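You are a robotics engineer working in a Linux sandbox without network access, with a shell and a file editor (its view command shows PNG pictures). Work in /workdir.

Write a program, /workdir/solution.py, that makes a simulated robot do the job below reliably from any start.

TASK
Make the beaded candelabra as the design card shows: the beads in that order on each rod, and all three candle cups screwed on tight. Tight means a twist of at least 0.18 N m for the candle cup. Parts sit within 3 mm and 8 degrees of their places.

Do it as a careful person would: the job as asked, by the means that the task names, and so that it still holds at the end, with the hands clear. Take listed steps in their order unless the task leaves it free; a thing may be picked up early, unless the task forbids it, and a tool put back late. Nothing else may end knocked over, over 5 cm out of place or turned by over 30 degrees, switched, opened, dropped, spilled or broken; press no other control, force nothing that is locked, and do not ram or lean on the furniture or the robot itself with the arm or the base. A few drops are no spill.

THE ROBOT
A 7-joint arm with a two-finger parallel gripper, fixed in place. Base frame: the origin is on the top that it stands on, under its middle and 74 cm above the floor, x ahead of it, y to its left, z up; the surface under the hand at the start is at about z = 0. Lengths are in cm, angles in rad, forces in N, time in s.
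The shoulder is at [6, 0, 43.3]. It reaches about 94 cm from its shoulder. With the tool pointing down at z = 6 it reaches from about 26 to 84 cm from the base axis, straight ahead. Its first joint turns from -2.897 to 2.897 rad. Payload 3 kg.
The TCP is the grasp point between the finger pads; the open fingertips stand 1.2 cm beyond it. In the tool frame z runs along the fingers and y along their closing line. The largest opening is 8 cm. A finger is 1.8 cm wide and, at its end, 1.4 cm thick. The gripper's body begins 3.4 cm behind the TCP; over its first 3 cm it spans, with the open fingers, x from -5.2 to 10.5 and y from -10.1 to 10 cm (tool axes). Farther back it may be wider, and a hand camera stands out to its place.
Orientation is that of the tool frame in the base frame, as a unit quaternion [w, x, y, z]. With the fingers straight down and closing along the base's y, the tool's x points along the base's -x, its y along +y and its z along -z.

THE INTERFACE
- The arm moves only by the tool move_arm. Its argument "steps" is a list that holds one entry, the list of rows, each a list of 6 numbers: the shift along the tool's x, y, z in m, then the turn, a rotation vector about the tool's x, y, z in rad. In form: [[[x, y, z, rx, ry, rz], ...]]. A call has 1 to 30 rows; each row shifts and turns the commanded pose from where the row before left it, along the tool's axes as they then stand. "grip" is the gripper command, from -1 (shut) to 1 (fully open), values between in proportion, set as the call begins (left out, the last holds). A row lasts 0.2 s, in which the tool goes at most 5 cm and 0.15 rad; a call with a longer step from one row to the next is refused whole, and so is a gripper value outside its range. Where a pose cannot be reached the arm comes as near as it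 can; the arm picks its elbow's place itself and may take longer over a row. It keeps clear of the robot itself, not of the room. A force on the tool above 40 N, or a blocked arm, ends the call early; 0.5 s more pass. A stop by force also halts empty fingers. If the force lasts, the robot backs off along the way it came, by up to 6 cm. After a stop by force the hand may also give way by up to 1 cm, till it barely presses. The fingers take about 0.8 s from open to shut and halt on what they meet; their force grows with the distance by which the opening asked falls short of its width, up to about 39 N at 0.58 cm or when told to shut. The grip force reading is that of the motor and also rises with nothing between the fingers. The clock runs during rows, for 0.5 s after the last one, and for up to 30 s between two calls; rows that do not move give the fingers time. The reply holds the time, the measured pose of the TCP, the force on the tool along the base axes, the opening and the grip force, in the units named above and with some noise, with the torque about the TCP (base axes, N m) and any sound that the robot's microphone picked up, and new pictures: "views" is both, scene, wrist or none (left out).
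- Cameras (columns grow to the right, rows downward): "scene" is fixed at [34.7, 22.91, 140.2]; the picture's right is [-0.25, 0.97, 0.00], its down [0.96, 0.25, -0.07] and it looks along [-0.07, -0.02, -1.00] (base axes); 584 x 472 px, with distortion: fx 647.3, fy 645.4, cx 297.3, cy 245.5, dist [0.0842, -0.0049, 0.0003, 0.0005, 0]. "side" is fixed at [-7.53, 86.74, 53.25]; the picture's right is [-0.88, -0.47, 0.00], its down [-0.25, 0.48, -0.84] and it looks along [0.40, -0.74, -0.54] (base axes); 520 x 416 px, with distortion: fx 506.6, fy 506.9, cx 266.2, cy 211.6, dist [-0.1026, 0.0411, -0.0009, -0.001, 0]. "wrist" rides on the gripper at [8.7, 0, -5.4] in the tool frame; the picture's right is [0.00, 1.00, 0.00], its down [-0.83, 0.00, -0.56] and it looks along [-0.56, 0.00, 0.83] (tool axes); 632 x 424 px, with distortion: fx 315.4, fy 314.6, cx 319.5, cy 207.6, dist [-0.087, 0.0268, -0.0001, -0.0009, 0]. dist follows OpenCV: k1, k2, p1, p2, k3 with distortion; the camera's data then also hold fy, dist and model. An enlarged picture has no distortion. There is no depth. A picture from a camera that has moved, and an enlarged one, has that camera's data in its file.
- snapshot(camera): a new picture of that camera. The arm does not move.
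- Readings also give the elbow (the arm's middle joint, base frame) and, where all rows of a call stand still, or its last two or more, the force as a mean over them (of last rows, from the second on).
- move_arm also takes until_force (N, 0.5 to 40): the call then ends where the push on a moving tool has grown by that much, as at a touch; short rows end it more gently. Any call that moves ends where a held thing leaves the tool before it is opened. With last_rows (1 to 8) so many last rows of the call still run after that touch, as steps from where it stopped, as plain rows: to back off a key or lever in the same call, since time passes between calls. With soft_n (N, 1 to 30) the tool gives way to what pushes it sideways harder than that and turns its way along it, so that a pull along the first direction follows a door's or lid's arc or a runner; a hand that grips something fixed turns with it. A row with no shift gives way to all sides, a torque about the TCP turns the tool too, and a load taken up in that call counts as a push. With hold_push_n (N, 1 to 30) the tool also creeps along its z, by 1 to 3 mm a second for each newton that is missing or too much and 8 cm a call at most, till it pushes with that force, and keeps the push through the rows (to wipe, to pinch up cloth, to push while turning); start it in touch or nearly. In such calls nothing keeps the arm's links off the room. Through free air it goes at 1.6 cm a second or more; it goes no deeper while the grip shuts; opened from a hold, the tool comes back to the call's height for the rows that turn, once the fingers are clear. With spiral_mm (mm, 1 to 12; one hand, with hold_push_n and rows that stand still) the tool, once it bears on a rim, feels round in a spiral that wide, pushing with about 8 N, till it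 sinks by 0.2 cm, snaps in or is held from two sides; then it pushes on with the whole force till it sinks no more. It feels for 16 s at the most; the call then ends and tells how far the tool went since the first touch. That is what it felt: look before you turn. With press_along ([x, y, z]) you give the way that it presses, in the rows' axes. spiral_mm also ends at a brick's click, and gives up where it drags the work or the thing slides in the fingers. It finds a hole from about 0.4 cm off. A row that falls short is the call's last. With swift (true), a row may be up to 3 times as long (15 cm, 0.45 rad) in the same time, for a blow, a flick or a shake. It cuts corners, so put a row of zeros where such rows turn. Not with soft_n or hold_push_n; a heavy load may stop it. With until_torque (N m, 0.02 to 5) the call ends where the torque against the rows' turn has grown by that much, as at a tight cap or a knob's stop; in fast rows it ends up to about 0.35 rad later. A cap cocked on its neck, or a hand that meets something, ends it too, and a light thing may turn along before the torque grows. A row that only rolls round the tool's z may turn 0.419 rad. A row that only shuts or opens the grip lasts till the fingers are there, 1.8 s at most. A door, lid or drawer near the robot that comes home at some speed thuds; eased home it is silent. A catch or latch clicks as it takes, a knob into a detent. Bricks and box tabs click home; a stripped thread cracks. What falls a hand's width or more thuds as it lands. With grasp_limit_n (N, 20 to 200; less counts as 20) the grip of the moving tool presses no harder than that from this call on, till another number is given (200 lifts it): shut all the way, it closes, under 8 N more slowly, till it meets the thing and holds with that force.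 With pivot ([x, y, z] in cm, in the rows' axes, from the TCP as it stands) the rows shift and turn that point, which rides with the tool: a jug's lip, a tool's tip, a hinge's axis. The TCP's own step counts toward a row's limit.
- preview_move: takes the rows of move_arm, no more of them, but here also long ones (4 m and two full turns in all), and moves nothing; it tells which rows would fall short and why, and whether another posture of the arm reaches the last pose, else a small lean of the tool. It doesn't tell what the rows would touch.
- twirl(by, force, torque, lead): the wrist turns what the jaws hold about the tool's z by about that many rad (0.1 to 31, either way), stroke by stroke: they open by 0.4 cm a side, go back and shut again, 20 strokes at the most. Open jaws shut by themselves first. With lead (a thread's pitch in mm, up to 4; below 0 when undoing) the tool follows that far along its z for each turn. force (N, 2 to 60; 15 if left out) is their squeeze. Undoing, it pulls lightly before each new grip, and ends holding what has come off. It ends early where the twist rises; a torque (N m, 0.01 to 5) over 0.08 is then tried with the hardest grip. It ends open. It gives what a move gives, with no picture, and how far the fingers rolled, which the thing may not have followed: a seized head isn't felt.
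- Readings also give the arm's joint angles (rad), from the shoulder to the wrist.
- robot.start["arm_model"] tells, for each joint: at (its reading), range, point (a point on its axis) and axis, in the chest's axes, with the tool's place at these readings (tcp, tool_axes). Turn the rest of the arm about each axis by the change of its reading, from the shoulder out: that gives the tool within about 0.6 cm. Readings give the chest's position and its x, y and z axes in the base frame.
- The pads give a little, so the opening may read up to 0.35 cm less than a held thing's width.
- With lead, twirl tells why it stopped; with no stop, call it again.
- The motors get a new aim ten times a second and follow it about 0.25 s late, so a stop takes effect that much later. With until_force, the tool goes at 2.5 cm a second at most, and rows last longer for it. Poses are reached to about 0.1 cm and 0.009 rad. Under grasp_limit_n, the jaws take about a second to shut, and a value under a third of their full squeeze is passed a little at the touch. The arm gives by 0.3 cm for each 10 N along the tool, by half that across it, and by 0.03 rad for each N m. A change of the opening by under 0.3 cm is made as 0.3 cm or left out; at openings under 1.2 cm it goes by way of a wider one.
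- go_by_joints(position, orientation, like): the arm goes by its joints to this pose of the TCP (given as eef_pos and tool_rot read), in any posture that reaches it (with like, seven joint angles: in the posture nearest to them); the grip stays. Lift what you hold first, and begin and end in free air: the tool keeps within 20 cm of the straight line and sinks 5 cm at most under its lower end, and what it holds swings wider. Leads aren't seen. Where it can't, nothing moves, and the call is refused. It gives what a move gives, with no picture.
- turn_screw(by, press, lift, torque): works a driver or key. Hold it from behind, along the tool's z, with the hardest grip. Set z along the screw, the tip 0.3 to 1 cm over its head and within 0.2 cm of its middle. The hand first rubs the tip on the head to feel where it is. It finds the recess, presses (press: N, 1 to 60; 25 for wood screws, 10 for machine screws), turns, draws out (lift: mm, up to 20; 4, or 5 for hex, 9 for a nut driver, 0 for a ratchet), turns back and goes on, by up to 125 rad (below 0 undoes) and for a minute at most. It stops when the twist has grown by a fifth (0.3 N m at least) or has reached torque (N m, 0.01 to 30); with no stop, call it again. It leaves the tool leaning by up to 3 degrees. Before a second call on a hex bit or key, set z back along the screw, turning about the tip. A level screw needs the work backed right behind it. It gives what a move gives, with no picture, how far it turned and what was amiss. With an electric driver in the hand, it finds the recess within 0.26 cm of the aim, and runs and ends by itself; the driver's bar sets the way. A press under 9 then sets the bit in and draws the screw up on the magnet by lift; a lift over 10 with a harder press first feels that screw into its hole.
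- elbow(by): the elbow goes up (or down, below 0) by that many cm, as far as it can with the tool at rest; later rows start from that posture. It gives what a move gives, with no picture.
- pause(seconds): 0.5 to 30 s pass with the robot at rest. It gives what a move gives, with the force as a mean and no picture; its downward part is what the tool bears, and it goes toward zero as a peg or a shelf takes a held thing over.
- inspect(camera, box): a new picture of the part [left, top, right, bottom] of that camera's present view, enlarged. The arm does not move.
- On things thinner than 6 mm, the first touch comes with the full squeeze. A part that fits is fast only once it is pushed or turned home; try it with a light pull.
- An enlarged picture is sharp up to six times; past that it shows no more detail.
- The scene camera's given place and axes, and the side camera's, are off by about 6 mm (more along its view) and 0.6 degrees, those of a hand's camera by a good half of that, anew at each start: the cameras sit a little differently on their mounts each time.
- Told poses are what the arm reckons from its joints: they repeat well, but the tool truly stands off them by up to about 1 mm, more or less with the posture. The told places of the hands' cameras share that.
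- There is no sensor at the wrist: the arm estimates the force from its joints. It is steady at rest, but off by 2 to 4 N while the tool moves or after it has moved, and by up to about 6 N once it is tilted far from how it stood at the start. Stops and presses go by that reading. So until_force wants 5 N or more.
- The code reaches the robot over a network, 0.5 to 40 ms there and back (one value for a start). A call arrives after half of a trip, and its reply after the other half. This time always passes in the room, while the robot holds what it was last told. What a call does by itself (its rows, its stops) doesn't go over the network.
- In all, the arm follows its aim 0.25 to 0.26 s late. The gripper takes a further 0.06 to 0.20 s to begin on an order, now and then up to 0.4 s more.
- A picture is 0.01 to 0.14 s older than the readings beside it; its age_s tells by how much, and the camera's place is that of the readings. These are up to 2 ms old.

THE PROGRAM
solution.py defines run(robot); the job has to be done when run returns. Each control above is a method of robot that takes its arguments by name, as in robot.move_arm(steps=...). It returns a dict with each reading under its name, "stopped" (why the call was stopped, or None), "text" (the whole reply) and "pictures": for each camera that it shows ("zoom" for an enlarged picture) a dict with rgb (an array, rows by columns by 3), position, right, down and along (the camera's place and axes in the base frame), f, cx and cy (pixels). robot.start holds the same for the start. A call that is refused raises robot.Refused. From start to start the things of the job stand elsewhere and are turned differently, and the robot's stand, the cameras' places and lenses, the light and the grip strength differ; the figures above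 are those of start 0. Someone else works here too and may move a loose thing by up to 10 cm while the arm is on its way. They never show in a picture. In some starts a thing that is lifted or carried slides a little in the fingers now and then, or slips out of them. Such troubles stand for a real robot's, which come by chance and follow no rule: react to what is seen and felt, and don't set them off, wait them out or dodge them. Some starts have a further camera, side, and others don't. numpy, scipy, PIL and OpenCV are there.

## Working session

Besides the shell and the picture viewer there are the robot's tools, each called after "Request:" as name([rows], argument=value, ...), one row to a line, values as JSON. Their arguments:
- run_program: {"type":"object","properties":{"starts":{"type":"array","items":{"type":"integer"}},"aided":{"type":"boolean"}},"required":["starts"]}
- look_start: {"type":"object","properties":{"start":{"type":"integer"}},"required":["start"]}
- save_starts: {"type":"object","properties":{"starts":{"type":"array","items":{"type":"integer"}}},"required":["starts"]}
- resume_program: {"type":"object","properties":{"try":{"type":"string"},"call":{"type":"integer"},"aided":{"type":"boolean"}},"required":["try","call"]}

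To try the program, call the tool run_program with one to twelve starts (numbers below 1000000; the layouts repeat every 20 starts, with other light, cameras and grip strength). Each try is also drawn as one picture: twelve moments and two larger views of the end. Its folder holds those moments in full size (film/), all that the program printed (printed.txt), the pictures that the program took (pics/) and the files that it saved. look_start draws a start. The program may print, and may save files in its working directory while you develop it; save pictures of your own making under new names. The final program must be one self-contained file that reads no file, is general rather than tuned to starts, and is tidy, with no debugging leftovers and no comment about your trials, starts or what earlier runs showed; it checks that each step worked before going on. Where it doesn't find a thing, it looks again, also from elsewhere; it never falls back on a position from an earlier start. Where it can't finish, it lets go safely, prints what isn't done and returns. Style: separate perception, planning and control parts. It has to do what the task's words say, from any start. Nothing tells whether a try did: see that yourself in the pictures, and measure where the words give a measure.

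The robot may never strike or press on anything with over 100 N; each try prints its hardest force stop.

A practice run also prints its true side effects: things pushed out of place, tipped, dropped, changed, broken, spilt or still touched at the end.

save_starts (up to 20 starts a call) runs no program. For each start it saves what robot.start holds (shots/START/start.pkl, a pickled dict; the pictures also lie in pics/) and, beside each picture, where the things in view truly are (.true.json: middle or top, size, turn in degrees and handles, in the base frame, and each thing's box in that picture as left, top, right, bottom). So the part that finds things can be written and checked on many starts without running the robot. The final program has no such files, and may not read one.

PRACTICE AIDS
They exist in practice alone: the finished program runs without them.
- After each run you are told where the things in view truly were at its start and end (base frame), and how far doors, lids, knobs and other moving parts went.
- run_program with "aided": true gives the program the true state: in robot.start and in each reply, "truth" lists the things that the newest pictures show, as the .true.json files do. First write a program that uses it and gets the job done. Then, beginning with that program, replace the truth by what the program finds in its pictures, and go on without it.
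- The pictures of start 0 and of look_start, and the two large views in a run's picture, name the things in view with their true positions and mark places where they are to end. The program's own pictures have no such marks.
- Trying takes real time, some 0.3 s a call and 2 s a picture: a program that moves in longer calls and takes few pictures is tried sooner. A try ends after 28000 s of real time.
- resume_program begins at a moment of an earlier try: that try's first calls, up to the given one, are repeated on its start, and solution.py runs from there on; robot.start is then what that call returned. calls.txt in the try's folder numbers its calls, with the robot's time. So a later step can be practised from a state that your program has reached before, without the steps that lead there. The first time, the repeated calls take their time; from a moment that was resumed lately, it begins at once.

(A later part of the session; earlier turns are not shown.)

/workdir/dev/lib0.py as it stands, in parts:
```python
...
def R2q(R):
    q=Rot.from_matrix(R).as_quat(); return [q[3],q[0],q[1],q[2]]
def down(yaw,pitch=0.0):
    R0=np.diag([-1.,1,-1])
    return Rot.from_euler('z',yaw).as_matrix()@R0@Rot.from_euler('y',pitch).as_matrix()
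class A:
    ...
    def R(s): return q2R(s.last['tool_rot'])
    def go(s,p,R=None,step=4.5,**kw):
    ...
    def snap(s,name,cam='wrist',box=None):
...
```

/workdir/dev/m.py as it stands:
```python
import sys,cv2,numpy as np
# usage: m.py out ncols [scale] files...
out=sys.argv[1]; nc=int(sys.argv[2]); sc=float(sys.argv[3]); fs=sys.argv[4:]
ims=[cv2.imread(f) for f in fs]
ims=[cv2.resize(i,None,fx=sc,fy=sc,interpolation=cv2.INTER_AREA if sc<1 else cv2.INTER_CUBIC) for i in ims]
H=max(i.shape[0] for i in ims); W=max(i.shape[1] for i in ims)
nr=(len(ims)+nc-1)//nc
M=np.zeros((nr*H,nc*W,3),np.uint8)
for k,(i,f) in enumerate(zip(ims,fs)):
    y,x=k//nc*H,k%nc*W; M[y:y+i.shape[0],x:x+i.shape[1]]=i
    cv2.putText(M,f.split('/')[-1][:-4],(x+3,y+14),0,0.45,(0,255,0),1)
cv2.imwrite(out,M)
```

View /workdir/tmp/a.png

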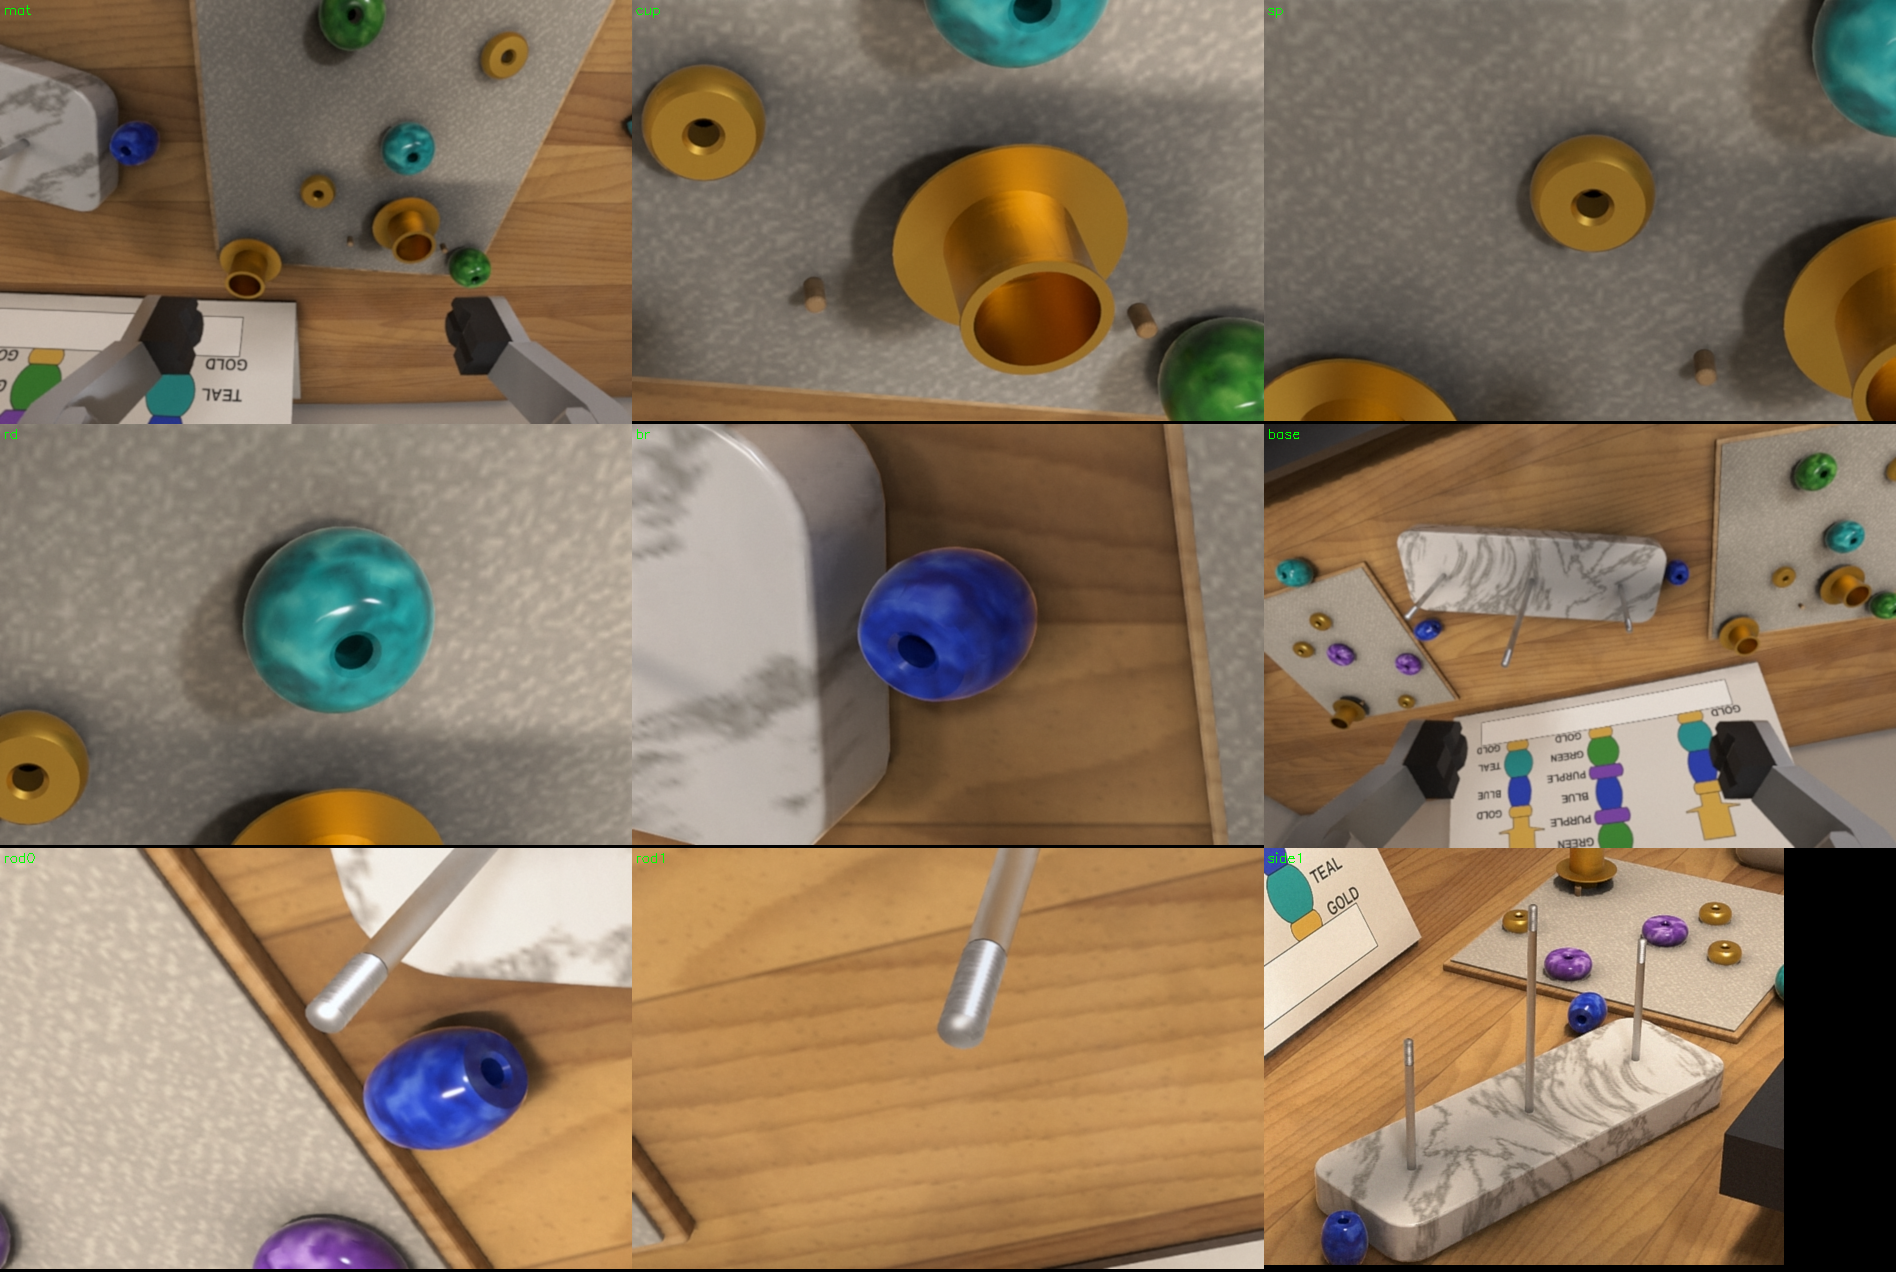

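```bash
cd /workdir; sed -i 's/        print(name,pic.*$/        pass/' dev/lib0.py; cat dev/lib0.py > solution.py; cat >> solution.py <<'E'
def run(robot):
    a=A(robot)
    a.go([36,38,25],down(0))
    for i in range(3):
        a.last=robot.move_arm(steps=[[[0,0,0,0,0,0]]*2]); print(a.last['eef_pos'],a.last['tool_rot'],a.last['clock'])
    a.go([36,38,15],down(0))
    for i in range(3):
        a.last=robot.pause(seconds=0.5); print(a.last['eef_pos'],a.last['tool_rot'],a.last['clock'])
    for i in range(4):
        a.last=robot.move_arm(steps=[[[0.0005,0,0,0,0,0]]]); print(a.last['eef_pos'],a.last['tool_rot'],a.last['clock'])
    print(a.last['text']); print(a.last.keys())
    a.go([25,45,15],down(np.radians(-28)))
    a.snap('h0','side'); a.snap('h0s','scene')
    a.snap('f0',box=[100,250,320,424])
    a.go([25,45,15],down(np.radians(62)))
    a.snap('h1','side')
    a.last=robot.move_arm(steps=[[[0,0,0,0,0,0]]],grip=-0.3); print(a.last['text'])
    a.snap('f1',box=[200,260,440,420])
    a.snap('h2','side')
    a.go([38,20,25],down(0.5))
    def prev(p,R):
        rv=Rot.from_matrix(a.R.T@R).as_rotvec()
        t=time.time()
        r=robot.preview_move(steps=[[[float(x) for x in list(a.R.T@(np.array(p)-a.p)/100)+list(rv)]]])
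        print('PREV',p,{k:v for k,v in r.items()},round(time.time()-t,2))
    prev([30,10,18],down(0.4))
    prev([26,5,18],down(0.2))
    prev([24,-3,1],down(0.0))
    prev([24,-3,1],down(1.5))
    prev([40,0,10],down(-2.6))
    t=time.time()
    r=robot.go_by_joints(position=[29,13.2,18],orientation=[float(x) for x in R2q(down(0.4))]); print(r['text'],time.time()-t)
E
```

```text
(no output)
```

Request:
run_program(starts=[0])

```text
start 0: the program ran to its end; ended at 24 s after 28 calls; force stops 0; side effects: none; picture: runs/003_start0/film.png
truly, at the start (base frame, cm): candelabra base middle [29.0, 13.2, 7.5], turned -109.0 degrees; spacer bead middle [35.9, 37.7, 1.3], turned -59.0 degrees; round bead middle [32.5, 42.7, 2.1], turned -85.0 degrees; barrel bead middle [19.7, 49.1, 1.3], turned -81.0 degrees; spacer bead middle [27.6, 47.2, 1.3], turned 99.0 degrees; spacer bead middle [27.6, -12.7, 1.3], turned -62.0 degrees; round bead middle [21.8, -10.7, 1.4], turned -78.0 degrees; barrel bead middle [32.1, -0.9, 1.2], turned -167.0 degrees; spacer bead middle [41.8, -10.4, 1.3], turned -56.0 degrees; spacer bead middle [22.2, -21.9, 0.8], turned -139.0 degrees; round bead middle [41.9, 48.9, 2.1], turned -179.0 degrees; disc bead middle [35.9, -6.0, 1.4], turned 71.0 degrees; barrel bead middle [32.4, 26.9, 1.3], turned -172.0 degrees; disc bead middle [32.3, -13.6, 1.4], turned 5.0 degrees; round bead middle [26.0, 39.2, 2.1], turned -76.0 degrees; spacer bead middle [30.4, -18.0, 1.3], turned 86.0 degrees
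truly, at the end (base frame, cm): candelabra base middle [29.0, 13.2, 7.5], turned -109.0 degrees; spacer bead middle [35.9, 37.7, 1.3], turned -59.0 degrees; round bead middle [32.5, 42.7, 2.1], turned -85.0 degrees; barrel bead middle [19.7, 49.1, 1.3], turned -81.0 degrees; spacer bead middle [27.6, 47.2, 1.3], turned 99.0 degrees; spacer bead middle [27.6, -12.7, 1.3], turned -62.0 degrees; round bead middle [21.8, -10.7, 1.4], turned -78.0 degrees; barrel bead middle [32.1, -0.9, 1.2], turned -167.0 degrees; spacer bead middle [41.8, -10.4, 1.3], turned -56.0 degrees; spacer bead middle [22.2, -21.9, 0.8], turned -139.0 degrees; round bead middle [41.9, 48.9, 2.1], turned -179.0 degrees; disc bead middle [35.9, -6.0, 1.4], turned 71.0 degrees; barrel bead middle [32.4, 26.9, 1.3], turned -172.0 degrees; disc bead middle [32.3, -13.6, 1.4], turned 5.0 degrees; round bead middle [26.0, 39.2, 2.1], turned -76.0 degrees; spacer bead middle [30.4, -18.0, 1.3], turned 86.0 degrees
oment: [-0.03, 0.11, 0.02]
finger_gap: 2.78
gripper_force: 0.1
joint angles: [1.0, 0.4, 0.145, 2.414, -0.164, 0.337, 0.197]
elbow: [15.7, 17.3, 69.19]
joints allow a turn about the tool's z of: [2.618, -4.538]
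chest position: [-0.01, 0.0, 43.28]
chest axes: [[1.0, 0.0, 0.0], [0.0, 1.0, 0.0], [0.0, 0.0, 1.0]]
go [38. 20. 25.] -> [37.95, 19.99, 25.02] rot err [-0.0058 -0.0015 -0.003 ] None [0.2, 1.7, 0.6] [0.606, -0.145, -0.051, 2.8, -0.003, 0.483, 0.056] 20.3
PREV [30, 10, 18] {'stopped': None, 'text': 'every row is in reach', 'every row is in reach': '', 'pictures': {}} 0.34
PREV [26, 5, 18] {'stopped': None, 'text': "would fall short: row 1 (row 1: the arm would meet the robot's body; short by 9.1 cm and 0.14 rad; another posture of the arm reaches the last pose)", 'would fall short': "row 1 (row 1: the arm would meet the robot's body; short by 9.1 cm and 0.14 rad; another posture of the arm reaches the last pose)", 'pictures': {}} 0.14
PREV [24, -3, 1] {'stopped': None, 'text': "would fall short: row 1 (row 1: the arm would meet the robot's body; short by 3.9 cm and 0.052 rad; no clear posture reaches the last pose from here; it does with the tool turned by [0.0, 0.262, 0.0] rad about the base axes)", 'would fall short': "row 1 (row 1: the arm would meet the robot's body; short by 3.9 cm and 0.052 rad; no clear posture reaches the last pose from here; it does with the tool turned by [0.0, 0.262, 0.0] rad about the base axes)", 'pictures': {}} 0.19
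PREV [24, -3, 1] {'stopped': None, 'text': "would fall short: row 1 (row 1: the arm would meet the robot's body; short by 5.4 cm and 0.14 rad; no clear posture reaches the last pose from here; it does with the tool turned by [-0.175, 0.192, 0.0] rad about the base axes)", 'would fall short': "row 1 (row 1: the arm would meet the robot's body; short by 5.4 cm and 0.14 rad; no clear posture reaches the last pose from here; it does with the tool turned by [-0.175, 0.192, 0.0] rad about the base axes)", 'pictures': {}} 0.22
PREV [40, 0, 10] {'stopped': None, 'text': 'every row is in reach', 'every row is in reach': '', 'pictures': {}} 0.08
clock: 24.3
eef_pos: [28.99, 13.18, 18.0]
tool_rot: [0.002, -0.199, 0.98, 0.0]
ft_force: [1.1, -0.7, 0.6]
moment: [0.22, 0.23, -0.11]
finger_gap: 2.78
gripper_force: 0.2
joint angles: [-0.264, 0.312, 0.983, 2.67, 2.389, -0.387, -2.135]
elbow: [21.41, 2.89, 72.0]
chest position: [-0.01, 0.0, 43.28]
chest axes: [[1.0, 0.0, 0.0], [0.0, 1.0, 0.0], [0.0, 0.0, 1.0]] 2.2650420665740967
```

```bash
cd /workdir; R=runs/003_start0; head -c 3000 $R/printed.txt; python3 dev/m.py tmp/a.png 3 1 $R/{h0,h1,h2,h0s,f0,f1}.png
```

```text
go [36. 38. 25.] -> [35.94, 38.03, 25.02] rot err [ 0.     0.    -0.002] None [-0.4, -0.9, -0.7] [1.021, 0.122, -0.115, 2.454, 0.026, 0.567, 0.883] 2.3
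[36.08, 37.94, 25.0] [0.0, -0.001, 1.0, 0.0] 4.0
[36.07, 37.94, 25.0] [0.0, -0.001, 1.0, 0.0] 4.9
[36.07, 37.95, 25.0] [0.0, -0.001, 1.0, 0.0] 5.8
go [36. 38. 15.] -> [36.04, 38.01, 14.99] rot err [ 0.     0.    -0.002] None [0.5, -0.5, 0.0] [1.019, 0.389, -0.099, 2.428, 0.12, 0.328, 0.813] 7.0
[35.98, 38.01, 14.99] [0.0, -0.001, 1.0, 0.0] 8.0
[35.98, 38.01, 14.99] [0.0, -0.001, 1.0, 0.0] 9.0
[35.98, 38.01, 14.99] [0.0, -0.001, 1.0, 0.0] 10.0
[35.98, 38.01, 14.99] [0.0, -0.001, 1.0, 0.0] 10.7
[35.85, 38.08, 14.99] [0.0, -0.001, 1.0, 0.0] 11.4
[35.86, 38.08, 15.0] [0.0, -0.001, 1.0, 0.0] 12.1
[35.74, 38.05, 15.0] [0.0, -0.001, 1.0, 0.0] 12.8
clock: 12.8
eef_pos: [35.74, 38.05, 15.0]
tool_rot: [0.0, -0.001, 1.0, 0.0]
ft_force: [1.0, -1.0, 0.0]
moment: [0.09, 0.29, -0.03]
finger_gap: 7.99
gripper_force: 0.0
joint angles: [1.025, 0.387, -0.099, 2.433, 0.117, 0.325, 0.82]
elbow: [16.81, 16.29, 69.5]
joints allow a turn about the tool's z of: [1.92, -5.236]
chest position: [-0.01, 0.0, 43.28]
chest axes: [[1.0, 0.0, 0.0], [0.0, 1.0, 0.0], [0.0, 0.0, 1.0]]
dict_keys(['stopped', 'text', 'clock', 'eef_pos', 'tool_rot', 'ft_force', 'moment', 'finger_gap', 'gripper_force', 'joint angles', 'elbow', "joints allow a turn about the tool's z of", 'chest position', 'chest axes', 'pictures'])
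go [25. 45. 15.] -> [25.06, 45.02, 14.99] rot err [-0.001  -0.0039  0.0124] None [0.6, -0.2, -0.2] [1.377, 0.403, -0.175, 2.41, 0.195, 0.339, 1.532] 14.2
go [25. 45. 15.] -> [25.01, 45.02, 14.97] rot err [-0.0017 -0.001  -0.0118] None [-0.4, -0.2, -0.2] [1.0, 0.4, 0.145, 2.414, -0.164, 0.337, 0.197] 17.2
clock: 18.3
eef_pos: [25.02, 45.02, 14.96]
tool_rot: [0.0, -0.519, 0.855, 0.001]
ft_force: [-0.4, -0.1, -0.3]
mean force: [-0.44, -0.14, -0.22]
moment: [-0.03, 0.11, 0.02]
finger_gap: 2.78
gripper_force: 0.1
joint angles: [1.0, 0.4, 0.145, 2.414, -0.164, 0.337, 0.197]
elbow: [15.7, 17.3, 69.19]
joints allow a turn about the tool's z of: [2.618, -4.538]
chest position: [-0.01, 0.0, 43.28]
chest axes: [[1.0, 0.0, 0.0], [0.0, 1.0, 0.0], [0.0, 0.0, 1.0]]
go [38. 20. 25.] -> [37.95, 19.99, 25.02] rot err [-0.0058 -0.0015 -0.003 ] None [0.2, 1.7, 0.6] [0.606, -0.145, -0.051, 2.8, -0.003, 0.483, 0.056] 20.3
PREV [30, 10, 18] {'stopped': None, 'text': 'every row is in reach', 'every row is in reach': '', 'pictures': {}} 0.34
PREV [26, 5, 18] {'stopped': None, 'text': "would fall short: row 1 (row 1: the arm would meet the robot's body; short by 9.1 cm and 0.14 rad; another posture of the arm reaches the last pose)", 'would fall short': "row 1 (row 1: the arm would meet the robot's body; short by 9.1 cm and 0.14 rad; another posture of the arm reaches the last pose)", 'pictures': {}} 0.14
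PREV [24, -3, 1] {'stopped': None, 'text': "would fall short: row 1 (row 1: the arm would meet the robot's body; short by 3.9 cm and 0.052 rad; no cl
```

View /workdir/tmp/a.png

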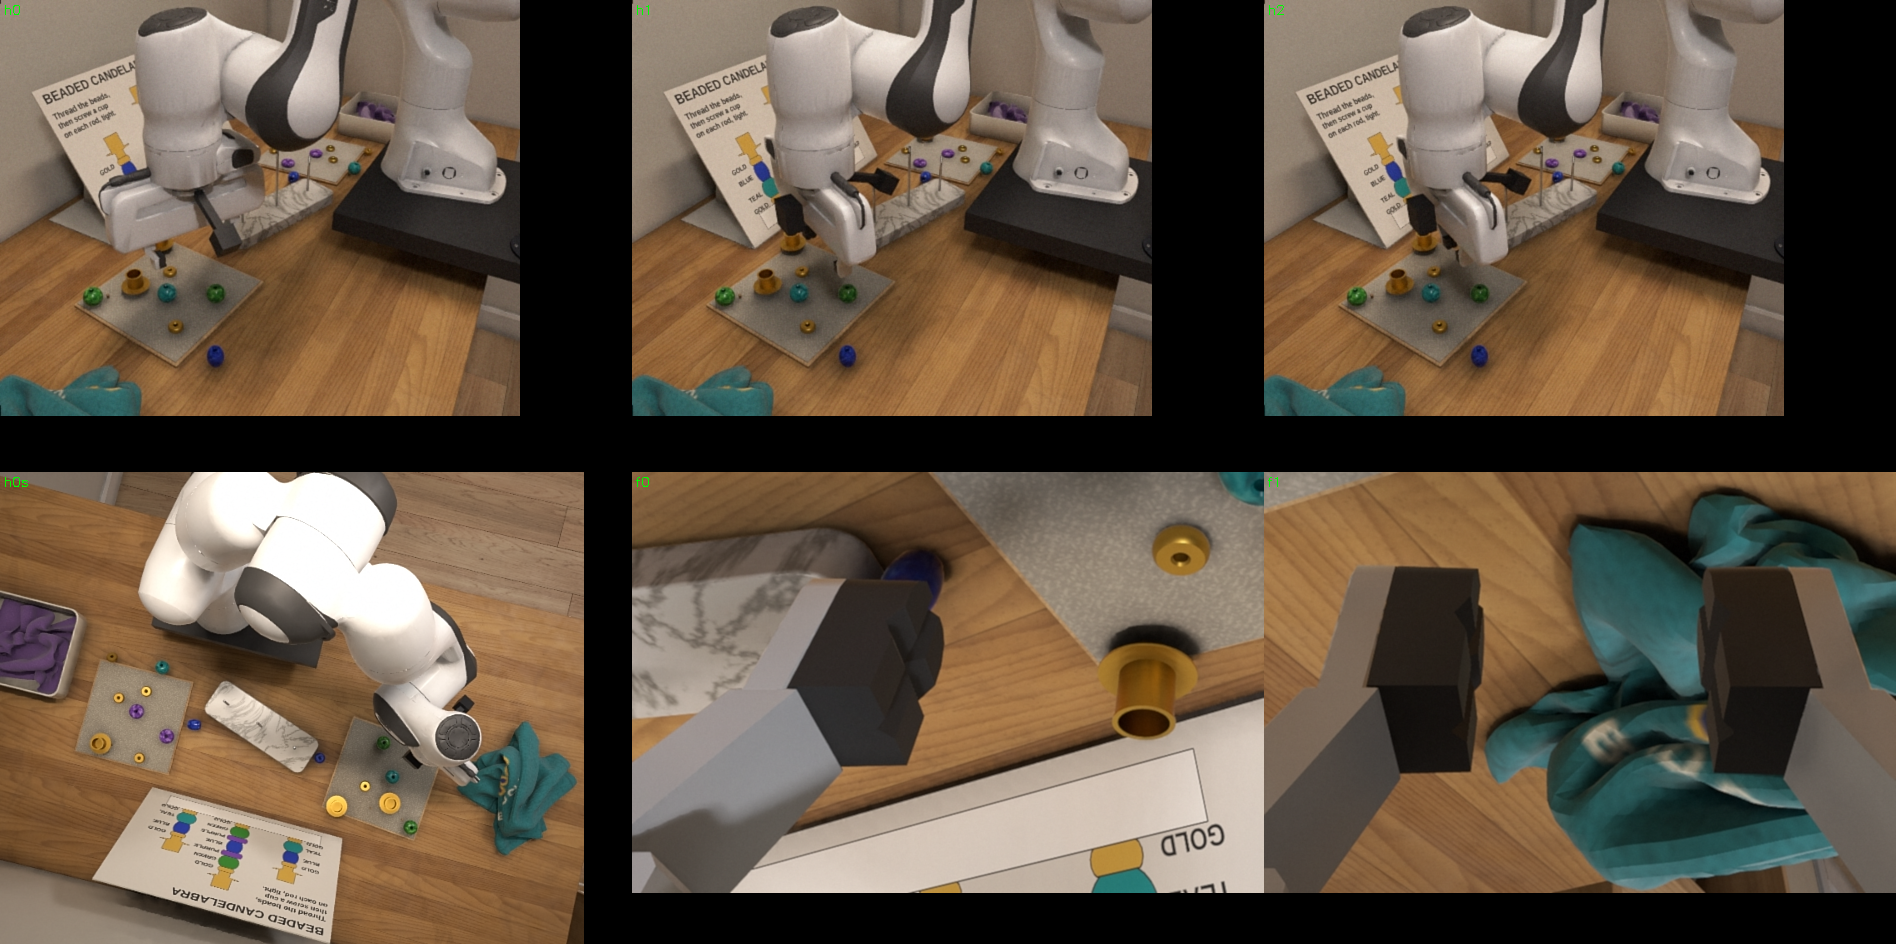

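```bash
cd /workdir; cat > dev/kin.py <<'E'
import numpy as np
from scipy.spatial.transform import Rotation as Rot
SH=np.array([6.,0,43.28]); UP,FO,EO,WO,TL=31.6,38.4,8.25,8.8,20.7
LO=np.array([-2.862,-1.728,-2.862,0.105,-2.862,-0.576,-3.648]); HI=np.array([2.862,1.728,2.862,3.037,2.862,3.124,2.077])
def ry(a): c,s=np.cos(a),np.sin(a); return np.array([[c,0,s],[0,1,0],[-s,0,c]])
def rz(a): c,s=np.cos(a),np.sin(a); return np.array([[c,-s,0],[s,c,0],[0,0,1]])
def fk(q):
    R3=rz(q[0])@ry(q[1])@rz(q[2]); E=SH+R3@[EO,0,UP]
    R4=R3@ry(q[3]); W=E+R4@[-EO,0,FO]
    R5=R4@rz(q[4]); R6=R5@ry(q[5]); P=W+R6@[-WO,0,TL]
    return P,R6@rz(q[6]),E,W,R5
def ik(p,R,n=72):
    q7=np.linspace(LO[6],HI[6],n)
    x6=np.cos(q7)[:,None]*R[:,0]-np.sin(q7)[:,None]*R[:,1]; z6=R[:,2]; y6=np.cross(z6,x6)
    W=p-TL*z6+WO*x6-SH; d=np.linalg.norm(W,axis=1)
    a,b=np.hypot(UP,EO),np.hypot(FO,EO)
    with np.errstate(invalid='ignore'):
        q4=np.arccos((d*d-a*a-b*b)/(2*a*b))+np.arctan2(EO,UP)+np.arctan2(EO,FO)
        wx=EO*np.cos(q4)-UP*np.sin(q4)-EO; wz=EO*np.sin(q4)+UP*np.cos(q4)+FO
        A,B=W@z6,-(W*x6).sum(1); out=[]
        for sg in (1,-1):
            q6=np.arctan2(B,A)+sg*np.arccos(wz/np.hypot(A,B)); q6=(q6+1.8)%(2*np.pi)-1.8
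            z5=np.cos(q6)[:,None]*z6-np.sin(q6)[:,None]*x6; x5=np.cross(y6,z5)
            x4=(W-wz[:,None]*z5)/wx[:,None]; y4=np.cross(z5,x4)
            q5=np.arctan2((x5*y4).sum(1),(x5*x4).sum(1))
            z3=np.cos(q4)[:,None]*z5-np.sin(q4)[:,None]*x4
            for s2 in (1,-1):
                q1=np.arctan2(s2*z3[:,1],s2*z3[:,0]); q2=s2*np.arccos(z3[:,2])
                y2=np.stack([-np.sin(q1),np.cos(q1),0*q1],1); x2=np.cross(y2,z3)
                q3=np.arctan2(-(y4*x2).sum(1),(y4*y2).sum(1))
                out.append(np.stack([q1,q2,q3,q4,q5,q6,q7],1))
        Q=np.concatenate(out); return Q[((Q>LO)&(Q<HI)).all(1)]
if __name__=='__main__':
    np.set_printoptions(precision=3,suppress=True,linewidth=150)
    for q in ([1.21021,-0.22201,0.03159,2.63388,0.01082,0.72972,1.23168],[-0.264,0.312,0.983,2.67,2.389,-0.387,-2.135],[0.024,-0.71,1.049,3.032,0.942,0.766,0.436]):
        P,R,E,W,_=fk(q); print(P,Rot.from_matrix(R).as_quat(),E)
        Q=ik(P,R); print(len(Q),max(np.linalg.norm(fk(x)[0]-P) for x in Q),Q[np.argmin(np.abs(Q-q).sum(1))])
    from lib0 import down
    for p in ([22.5,-1.5,12.5],[24,-3,1],[25.2,14.7,18],[21.8,-10.7,1.4]):
        Q=ik(np.array(p),down(1.0),36); print(p); print(Q[np.abs(Q[:,2])<1.7])
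E
cd dev; python3 kin.py
```

```text
[19.483 39.394 32.095] [-0.001  1.     0.    -0.   ] [ 6.139  1.108 75.92 ]
33 4.5496934130773415e-14 [ 1.365 -0.224 -0.127  2.634 -0.042  0.73   1.271]
[29.049 13.247 18.02 ] [-0.2    0.98   0.     0.003] [21.359  2.96  71.95 ]
40 3.5704330589399866e-14 [-0.278  0.317  1.     2.673  2.372 -0.391 -2.116]
[25.832 19.546 25.022] [ 0.135  0.991 -0.001  0.002] [-11.646   6.731  69.925]
19 4.0971892881709936e-14 [-0.038 -0.78   1.129  3.021  1.022  0.834  0.384]
[22.5, -1.5, 12.5]
[[ 0.195  0.259 -0.029  2.896  2.651  0.016 -3.484]
 [ 0.299  0.253 -0.077  2.918  2.545  0.034 -3.321]
 [ 0.438  0.248 -0.159  2.942  2.44   0.06  -3.157]
 [ 0.625  0.248 -0.286  2.97   2.338  0.096 -2.994]
 [ 0.87   0.259 -0.467  3.001  2.241  0.148 -2.83 ]
 [ 1.164  0.296 -0.688  3.035  2.153  0.223 -2.667]
 [-1.126  0.266  0.524  3.01  -2.216  0.165  0.605]
 [-0.866  0.249  0.33   2.978 -2.311  0.108  0.768]
 [-0.664  0.247  0.188  2.95  -2.413  0.069  0.932]
 [-0.514  0.252  0.095  2.924 -2.517  0.041  1.096]
 [-0.402  0.258  0.039  2.902 -2.623  0.02   1.259]
 [-0.315  0.263  0.009  2.883 -2.729  0.006  1.423]
 [-0.245  0.268 -0.005  2.869 -2.836 -0.005  1.586]]
[24, -3, 1]
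[[ 0.359  0.764 -0.2    2.669  2.679  0.312 -3.484]
 [ 0.494  0.78  -0.261  2.689  2.599  0.359 -3.321]
 [ 0.645  0.806 -0.33   2.712  2.528  0.419 -3.157]
 [ 0.814  0.846 -0.407  2.737  2.468  0.495 -2.994]
 [ 0.997  0.905 -0.485  2.764  2.422  0.59  -2.83 ]
 [ 1.192  0.986 -0.555  2.791  2.396  0.705 -2.667]
 [ 1.393  1.09  -0.607  2.819  2.393  0.837 -2.503]
 [ 1.595  1.211 -0.632  2.847  2.414  0.981 -2.339]
 [ 1.794  1.339 -0.623  2.874  2.461  1.125 -2.176]
 [ 1.99   1.462 -0.581  2.899  2.531  1.261 -2.012]
 [ 2.184  1.571 -0.509  2.921  2.622  1.378 -1.849]
 [ 2.376  1.659 -0.411  2.939  2.73   1.473 -1.685]
 [ 2.566  1.723 -0.293  2.953  2.852  1.543 -1.522]
 [-2.774  1.685  0.371  2.945 -2.772  1.501 -0.704]
 [-2.583  1.605  0.476  2.928 -2.659  1.415 -0.54 ]
 [-2.39   1.503  0.559  2.907 -2.562  1.305 -0.377]
 [-2.195  1.384  0.612  2.883 -2.483  1.175 -0.213]
 [-1.997  1.256  0.632  2.857 -2.428  1.033 -0.049]
 [-1.796  1.131  0.619  2.829 -2.397  0.888  0.114]
 [-1.594  1.021  0.576  2.801 -2.392  0.751  0.278]
 [-1.396  0.931  0.512  2.773 -2.411  0.629  0.441]
 [-1.208  0.865  0.435  2.746 -2.449  0.527  0.605]
 [-1.034  0.819  0.357  2.721 -2.505  0.444  0.768]
 [-0.877  0.788  0.285  2.697 -2.573  0.378  0.932]
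 [-0.736  0.769  0.22   2.676 -2.65   0.328  1.096]
 [-0.611  0.757  0.165  2.658 -2.734  0.289  1.259]
 [-0.497  0.75   0.119  2.643 -2.823  0.26   1.423]]
[25.2, 14.7, 18]
[[ 0.141  0.203  0.635  2.687  2.743 -0.313 -2.994]
 [-0.005  0.224  0.818  2.706  2.608 -0.324 -2.83 ]
 [-0.136  0.252  0.984  2.729  2.47  -0.34  -2.667]
 [-0.253  0.291  1.13   2.757  2.329 -0.365 -2.503]
 [-0.357  0.347  1.256  2.789  2.18  -0.405 -2.339]
 [-0.45   0.436  1.36   2.825  2.018 -0.476 -2.176]
 [ 1.788  0.486 -1.392  2.839 -1.953 -0.518  1.423]
 [ 1.699  0.374 -1.297  2.802 -2.122 -0.426  1.586]
 [ 1.6    0.309 -1.179  2.769 -2.275 -0.378  1.75 ]
 [ 1.488  0.265 -1.039  2.739 -2.419 -0.348  1.913]]
[21.8, -10.7, 1.4]
[[ 0.29   0.806 -0.377  2.718  2.46   0.435 -3.484]
 [ 0.47   0.857 -0.462  2.745  2.405  0.525 -3.321]
 [ 0.666  0.931 -0.545  2.774  2.368  0.637 -3.157]
 [ 0.87   1.032 -0.613  2.803  2.354  0.771 -2.994]
 [ 1.076  1.156 -0.655  2.832  2.366  0.921 -2.83 ]
 [ 1.28   1.293 -0.662  2.86   2.406  1.077 -2.667]
 [ 1.48   1.431 -0.632  2.887  2.471  1.228 -2.503]
 [ 1.676  1.555 -0.568  2.911  2.559  1.362 -2.339]
 [ 1.87   1.659 -0.474  2.932  2.667  1.472 -2.176]
 [-2.69   1.444  0.628  2.889 -2.479  1.242 -0.704]
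 [-2.49   1.307  0.661  2.863 -2.411  1.093 -0.54 ]
 [-2.287  1.169  0.657  2.835 -2.369  0.936 -0.377]
 [-2.081  1.043  0.618  2.806 -2.354  0.785 -0.213]
 [-1.876  0.94   0.552  2.777 -2.366  0.65  -0.049]
 [-1.68   0.863  0.471  2.748 -2.4    0.535  0.114]
 [-1.498  0.81   0.385  2.721 -2.454  0.443  0.278]
 [-1.334  0.776  0.305  2.695 -2.521  0.371  0.441]
 [-1.189  0.755  0.235  2.673 -2.599  0.315  0.605]
 [-1.062  0.742  0.176  2.653 -2.685  0.272  0.768]
 [-0.949  0.735  0.127  2.636 -2.776  0.241  0.932]]
```

```bash
cd /workdir; cat dev/lib0.py > solution.py; grep -v "^import\|^from" dev/kin.py | sed '/__main__/,$d' >> solution.py; cat >> solution.py <<'E'
def ring_pose(az,r,z,look,outer):
    yaw=az+(np.pi if outer else 0)
    R=rz(yaw)@ry(np.radians(34-look))@np.diag([-1.,1,-1])
    cam=np.array([6+r*np.cos(az),r*np.sin(az),z])
    return cam-R@np.array([8.7,0,-5.4]),R
def joints(a,p,R):
    Q=ik(p,R,360); q=Q[np.argmin(np.abs(Q[:,2])+np.abs(Q[:,4]))]
    a.last=a.r.go_by_joints(position=[float(x) for x in p],orientation=[float(x) for x in R2q(R)],like=[float(x) for x in q])
    a.last=a.r.move_arm(steps=[[[0]*6]*2])
def run(robot):
    a=A(robot); V=[]
    def shot(cam='wrist'):
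        r=robot.snapshot(camera=cam); d=dict(r['pictures'][cam]); d.update(cam=cam,eef_pos=a.last['eef_pos'],tool_rot=a.last['tool_rot'],q=a.last['joint angles']); V.append(d)
    for az in range(-80,101,15):
        joints(a,*ring_pose(np.radians(az),22,42,20,False)); shot()
    shot('scene')
    for az in range(100,-81,-20):
        joints(a,*ring_pose(np.radians(az),48,42,15,True)); shot()
    shot('scene')
    pickle.dump(V,open('survey.pkl','wb'))
E
```

```text
(no output)
```

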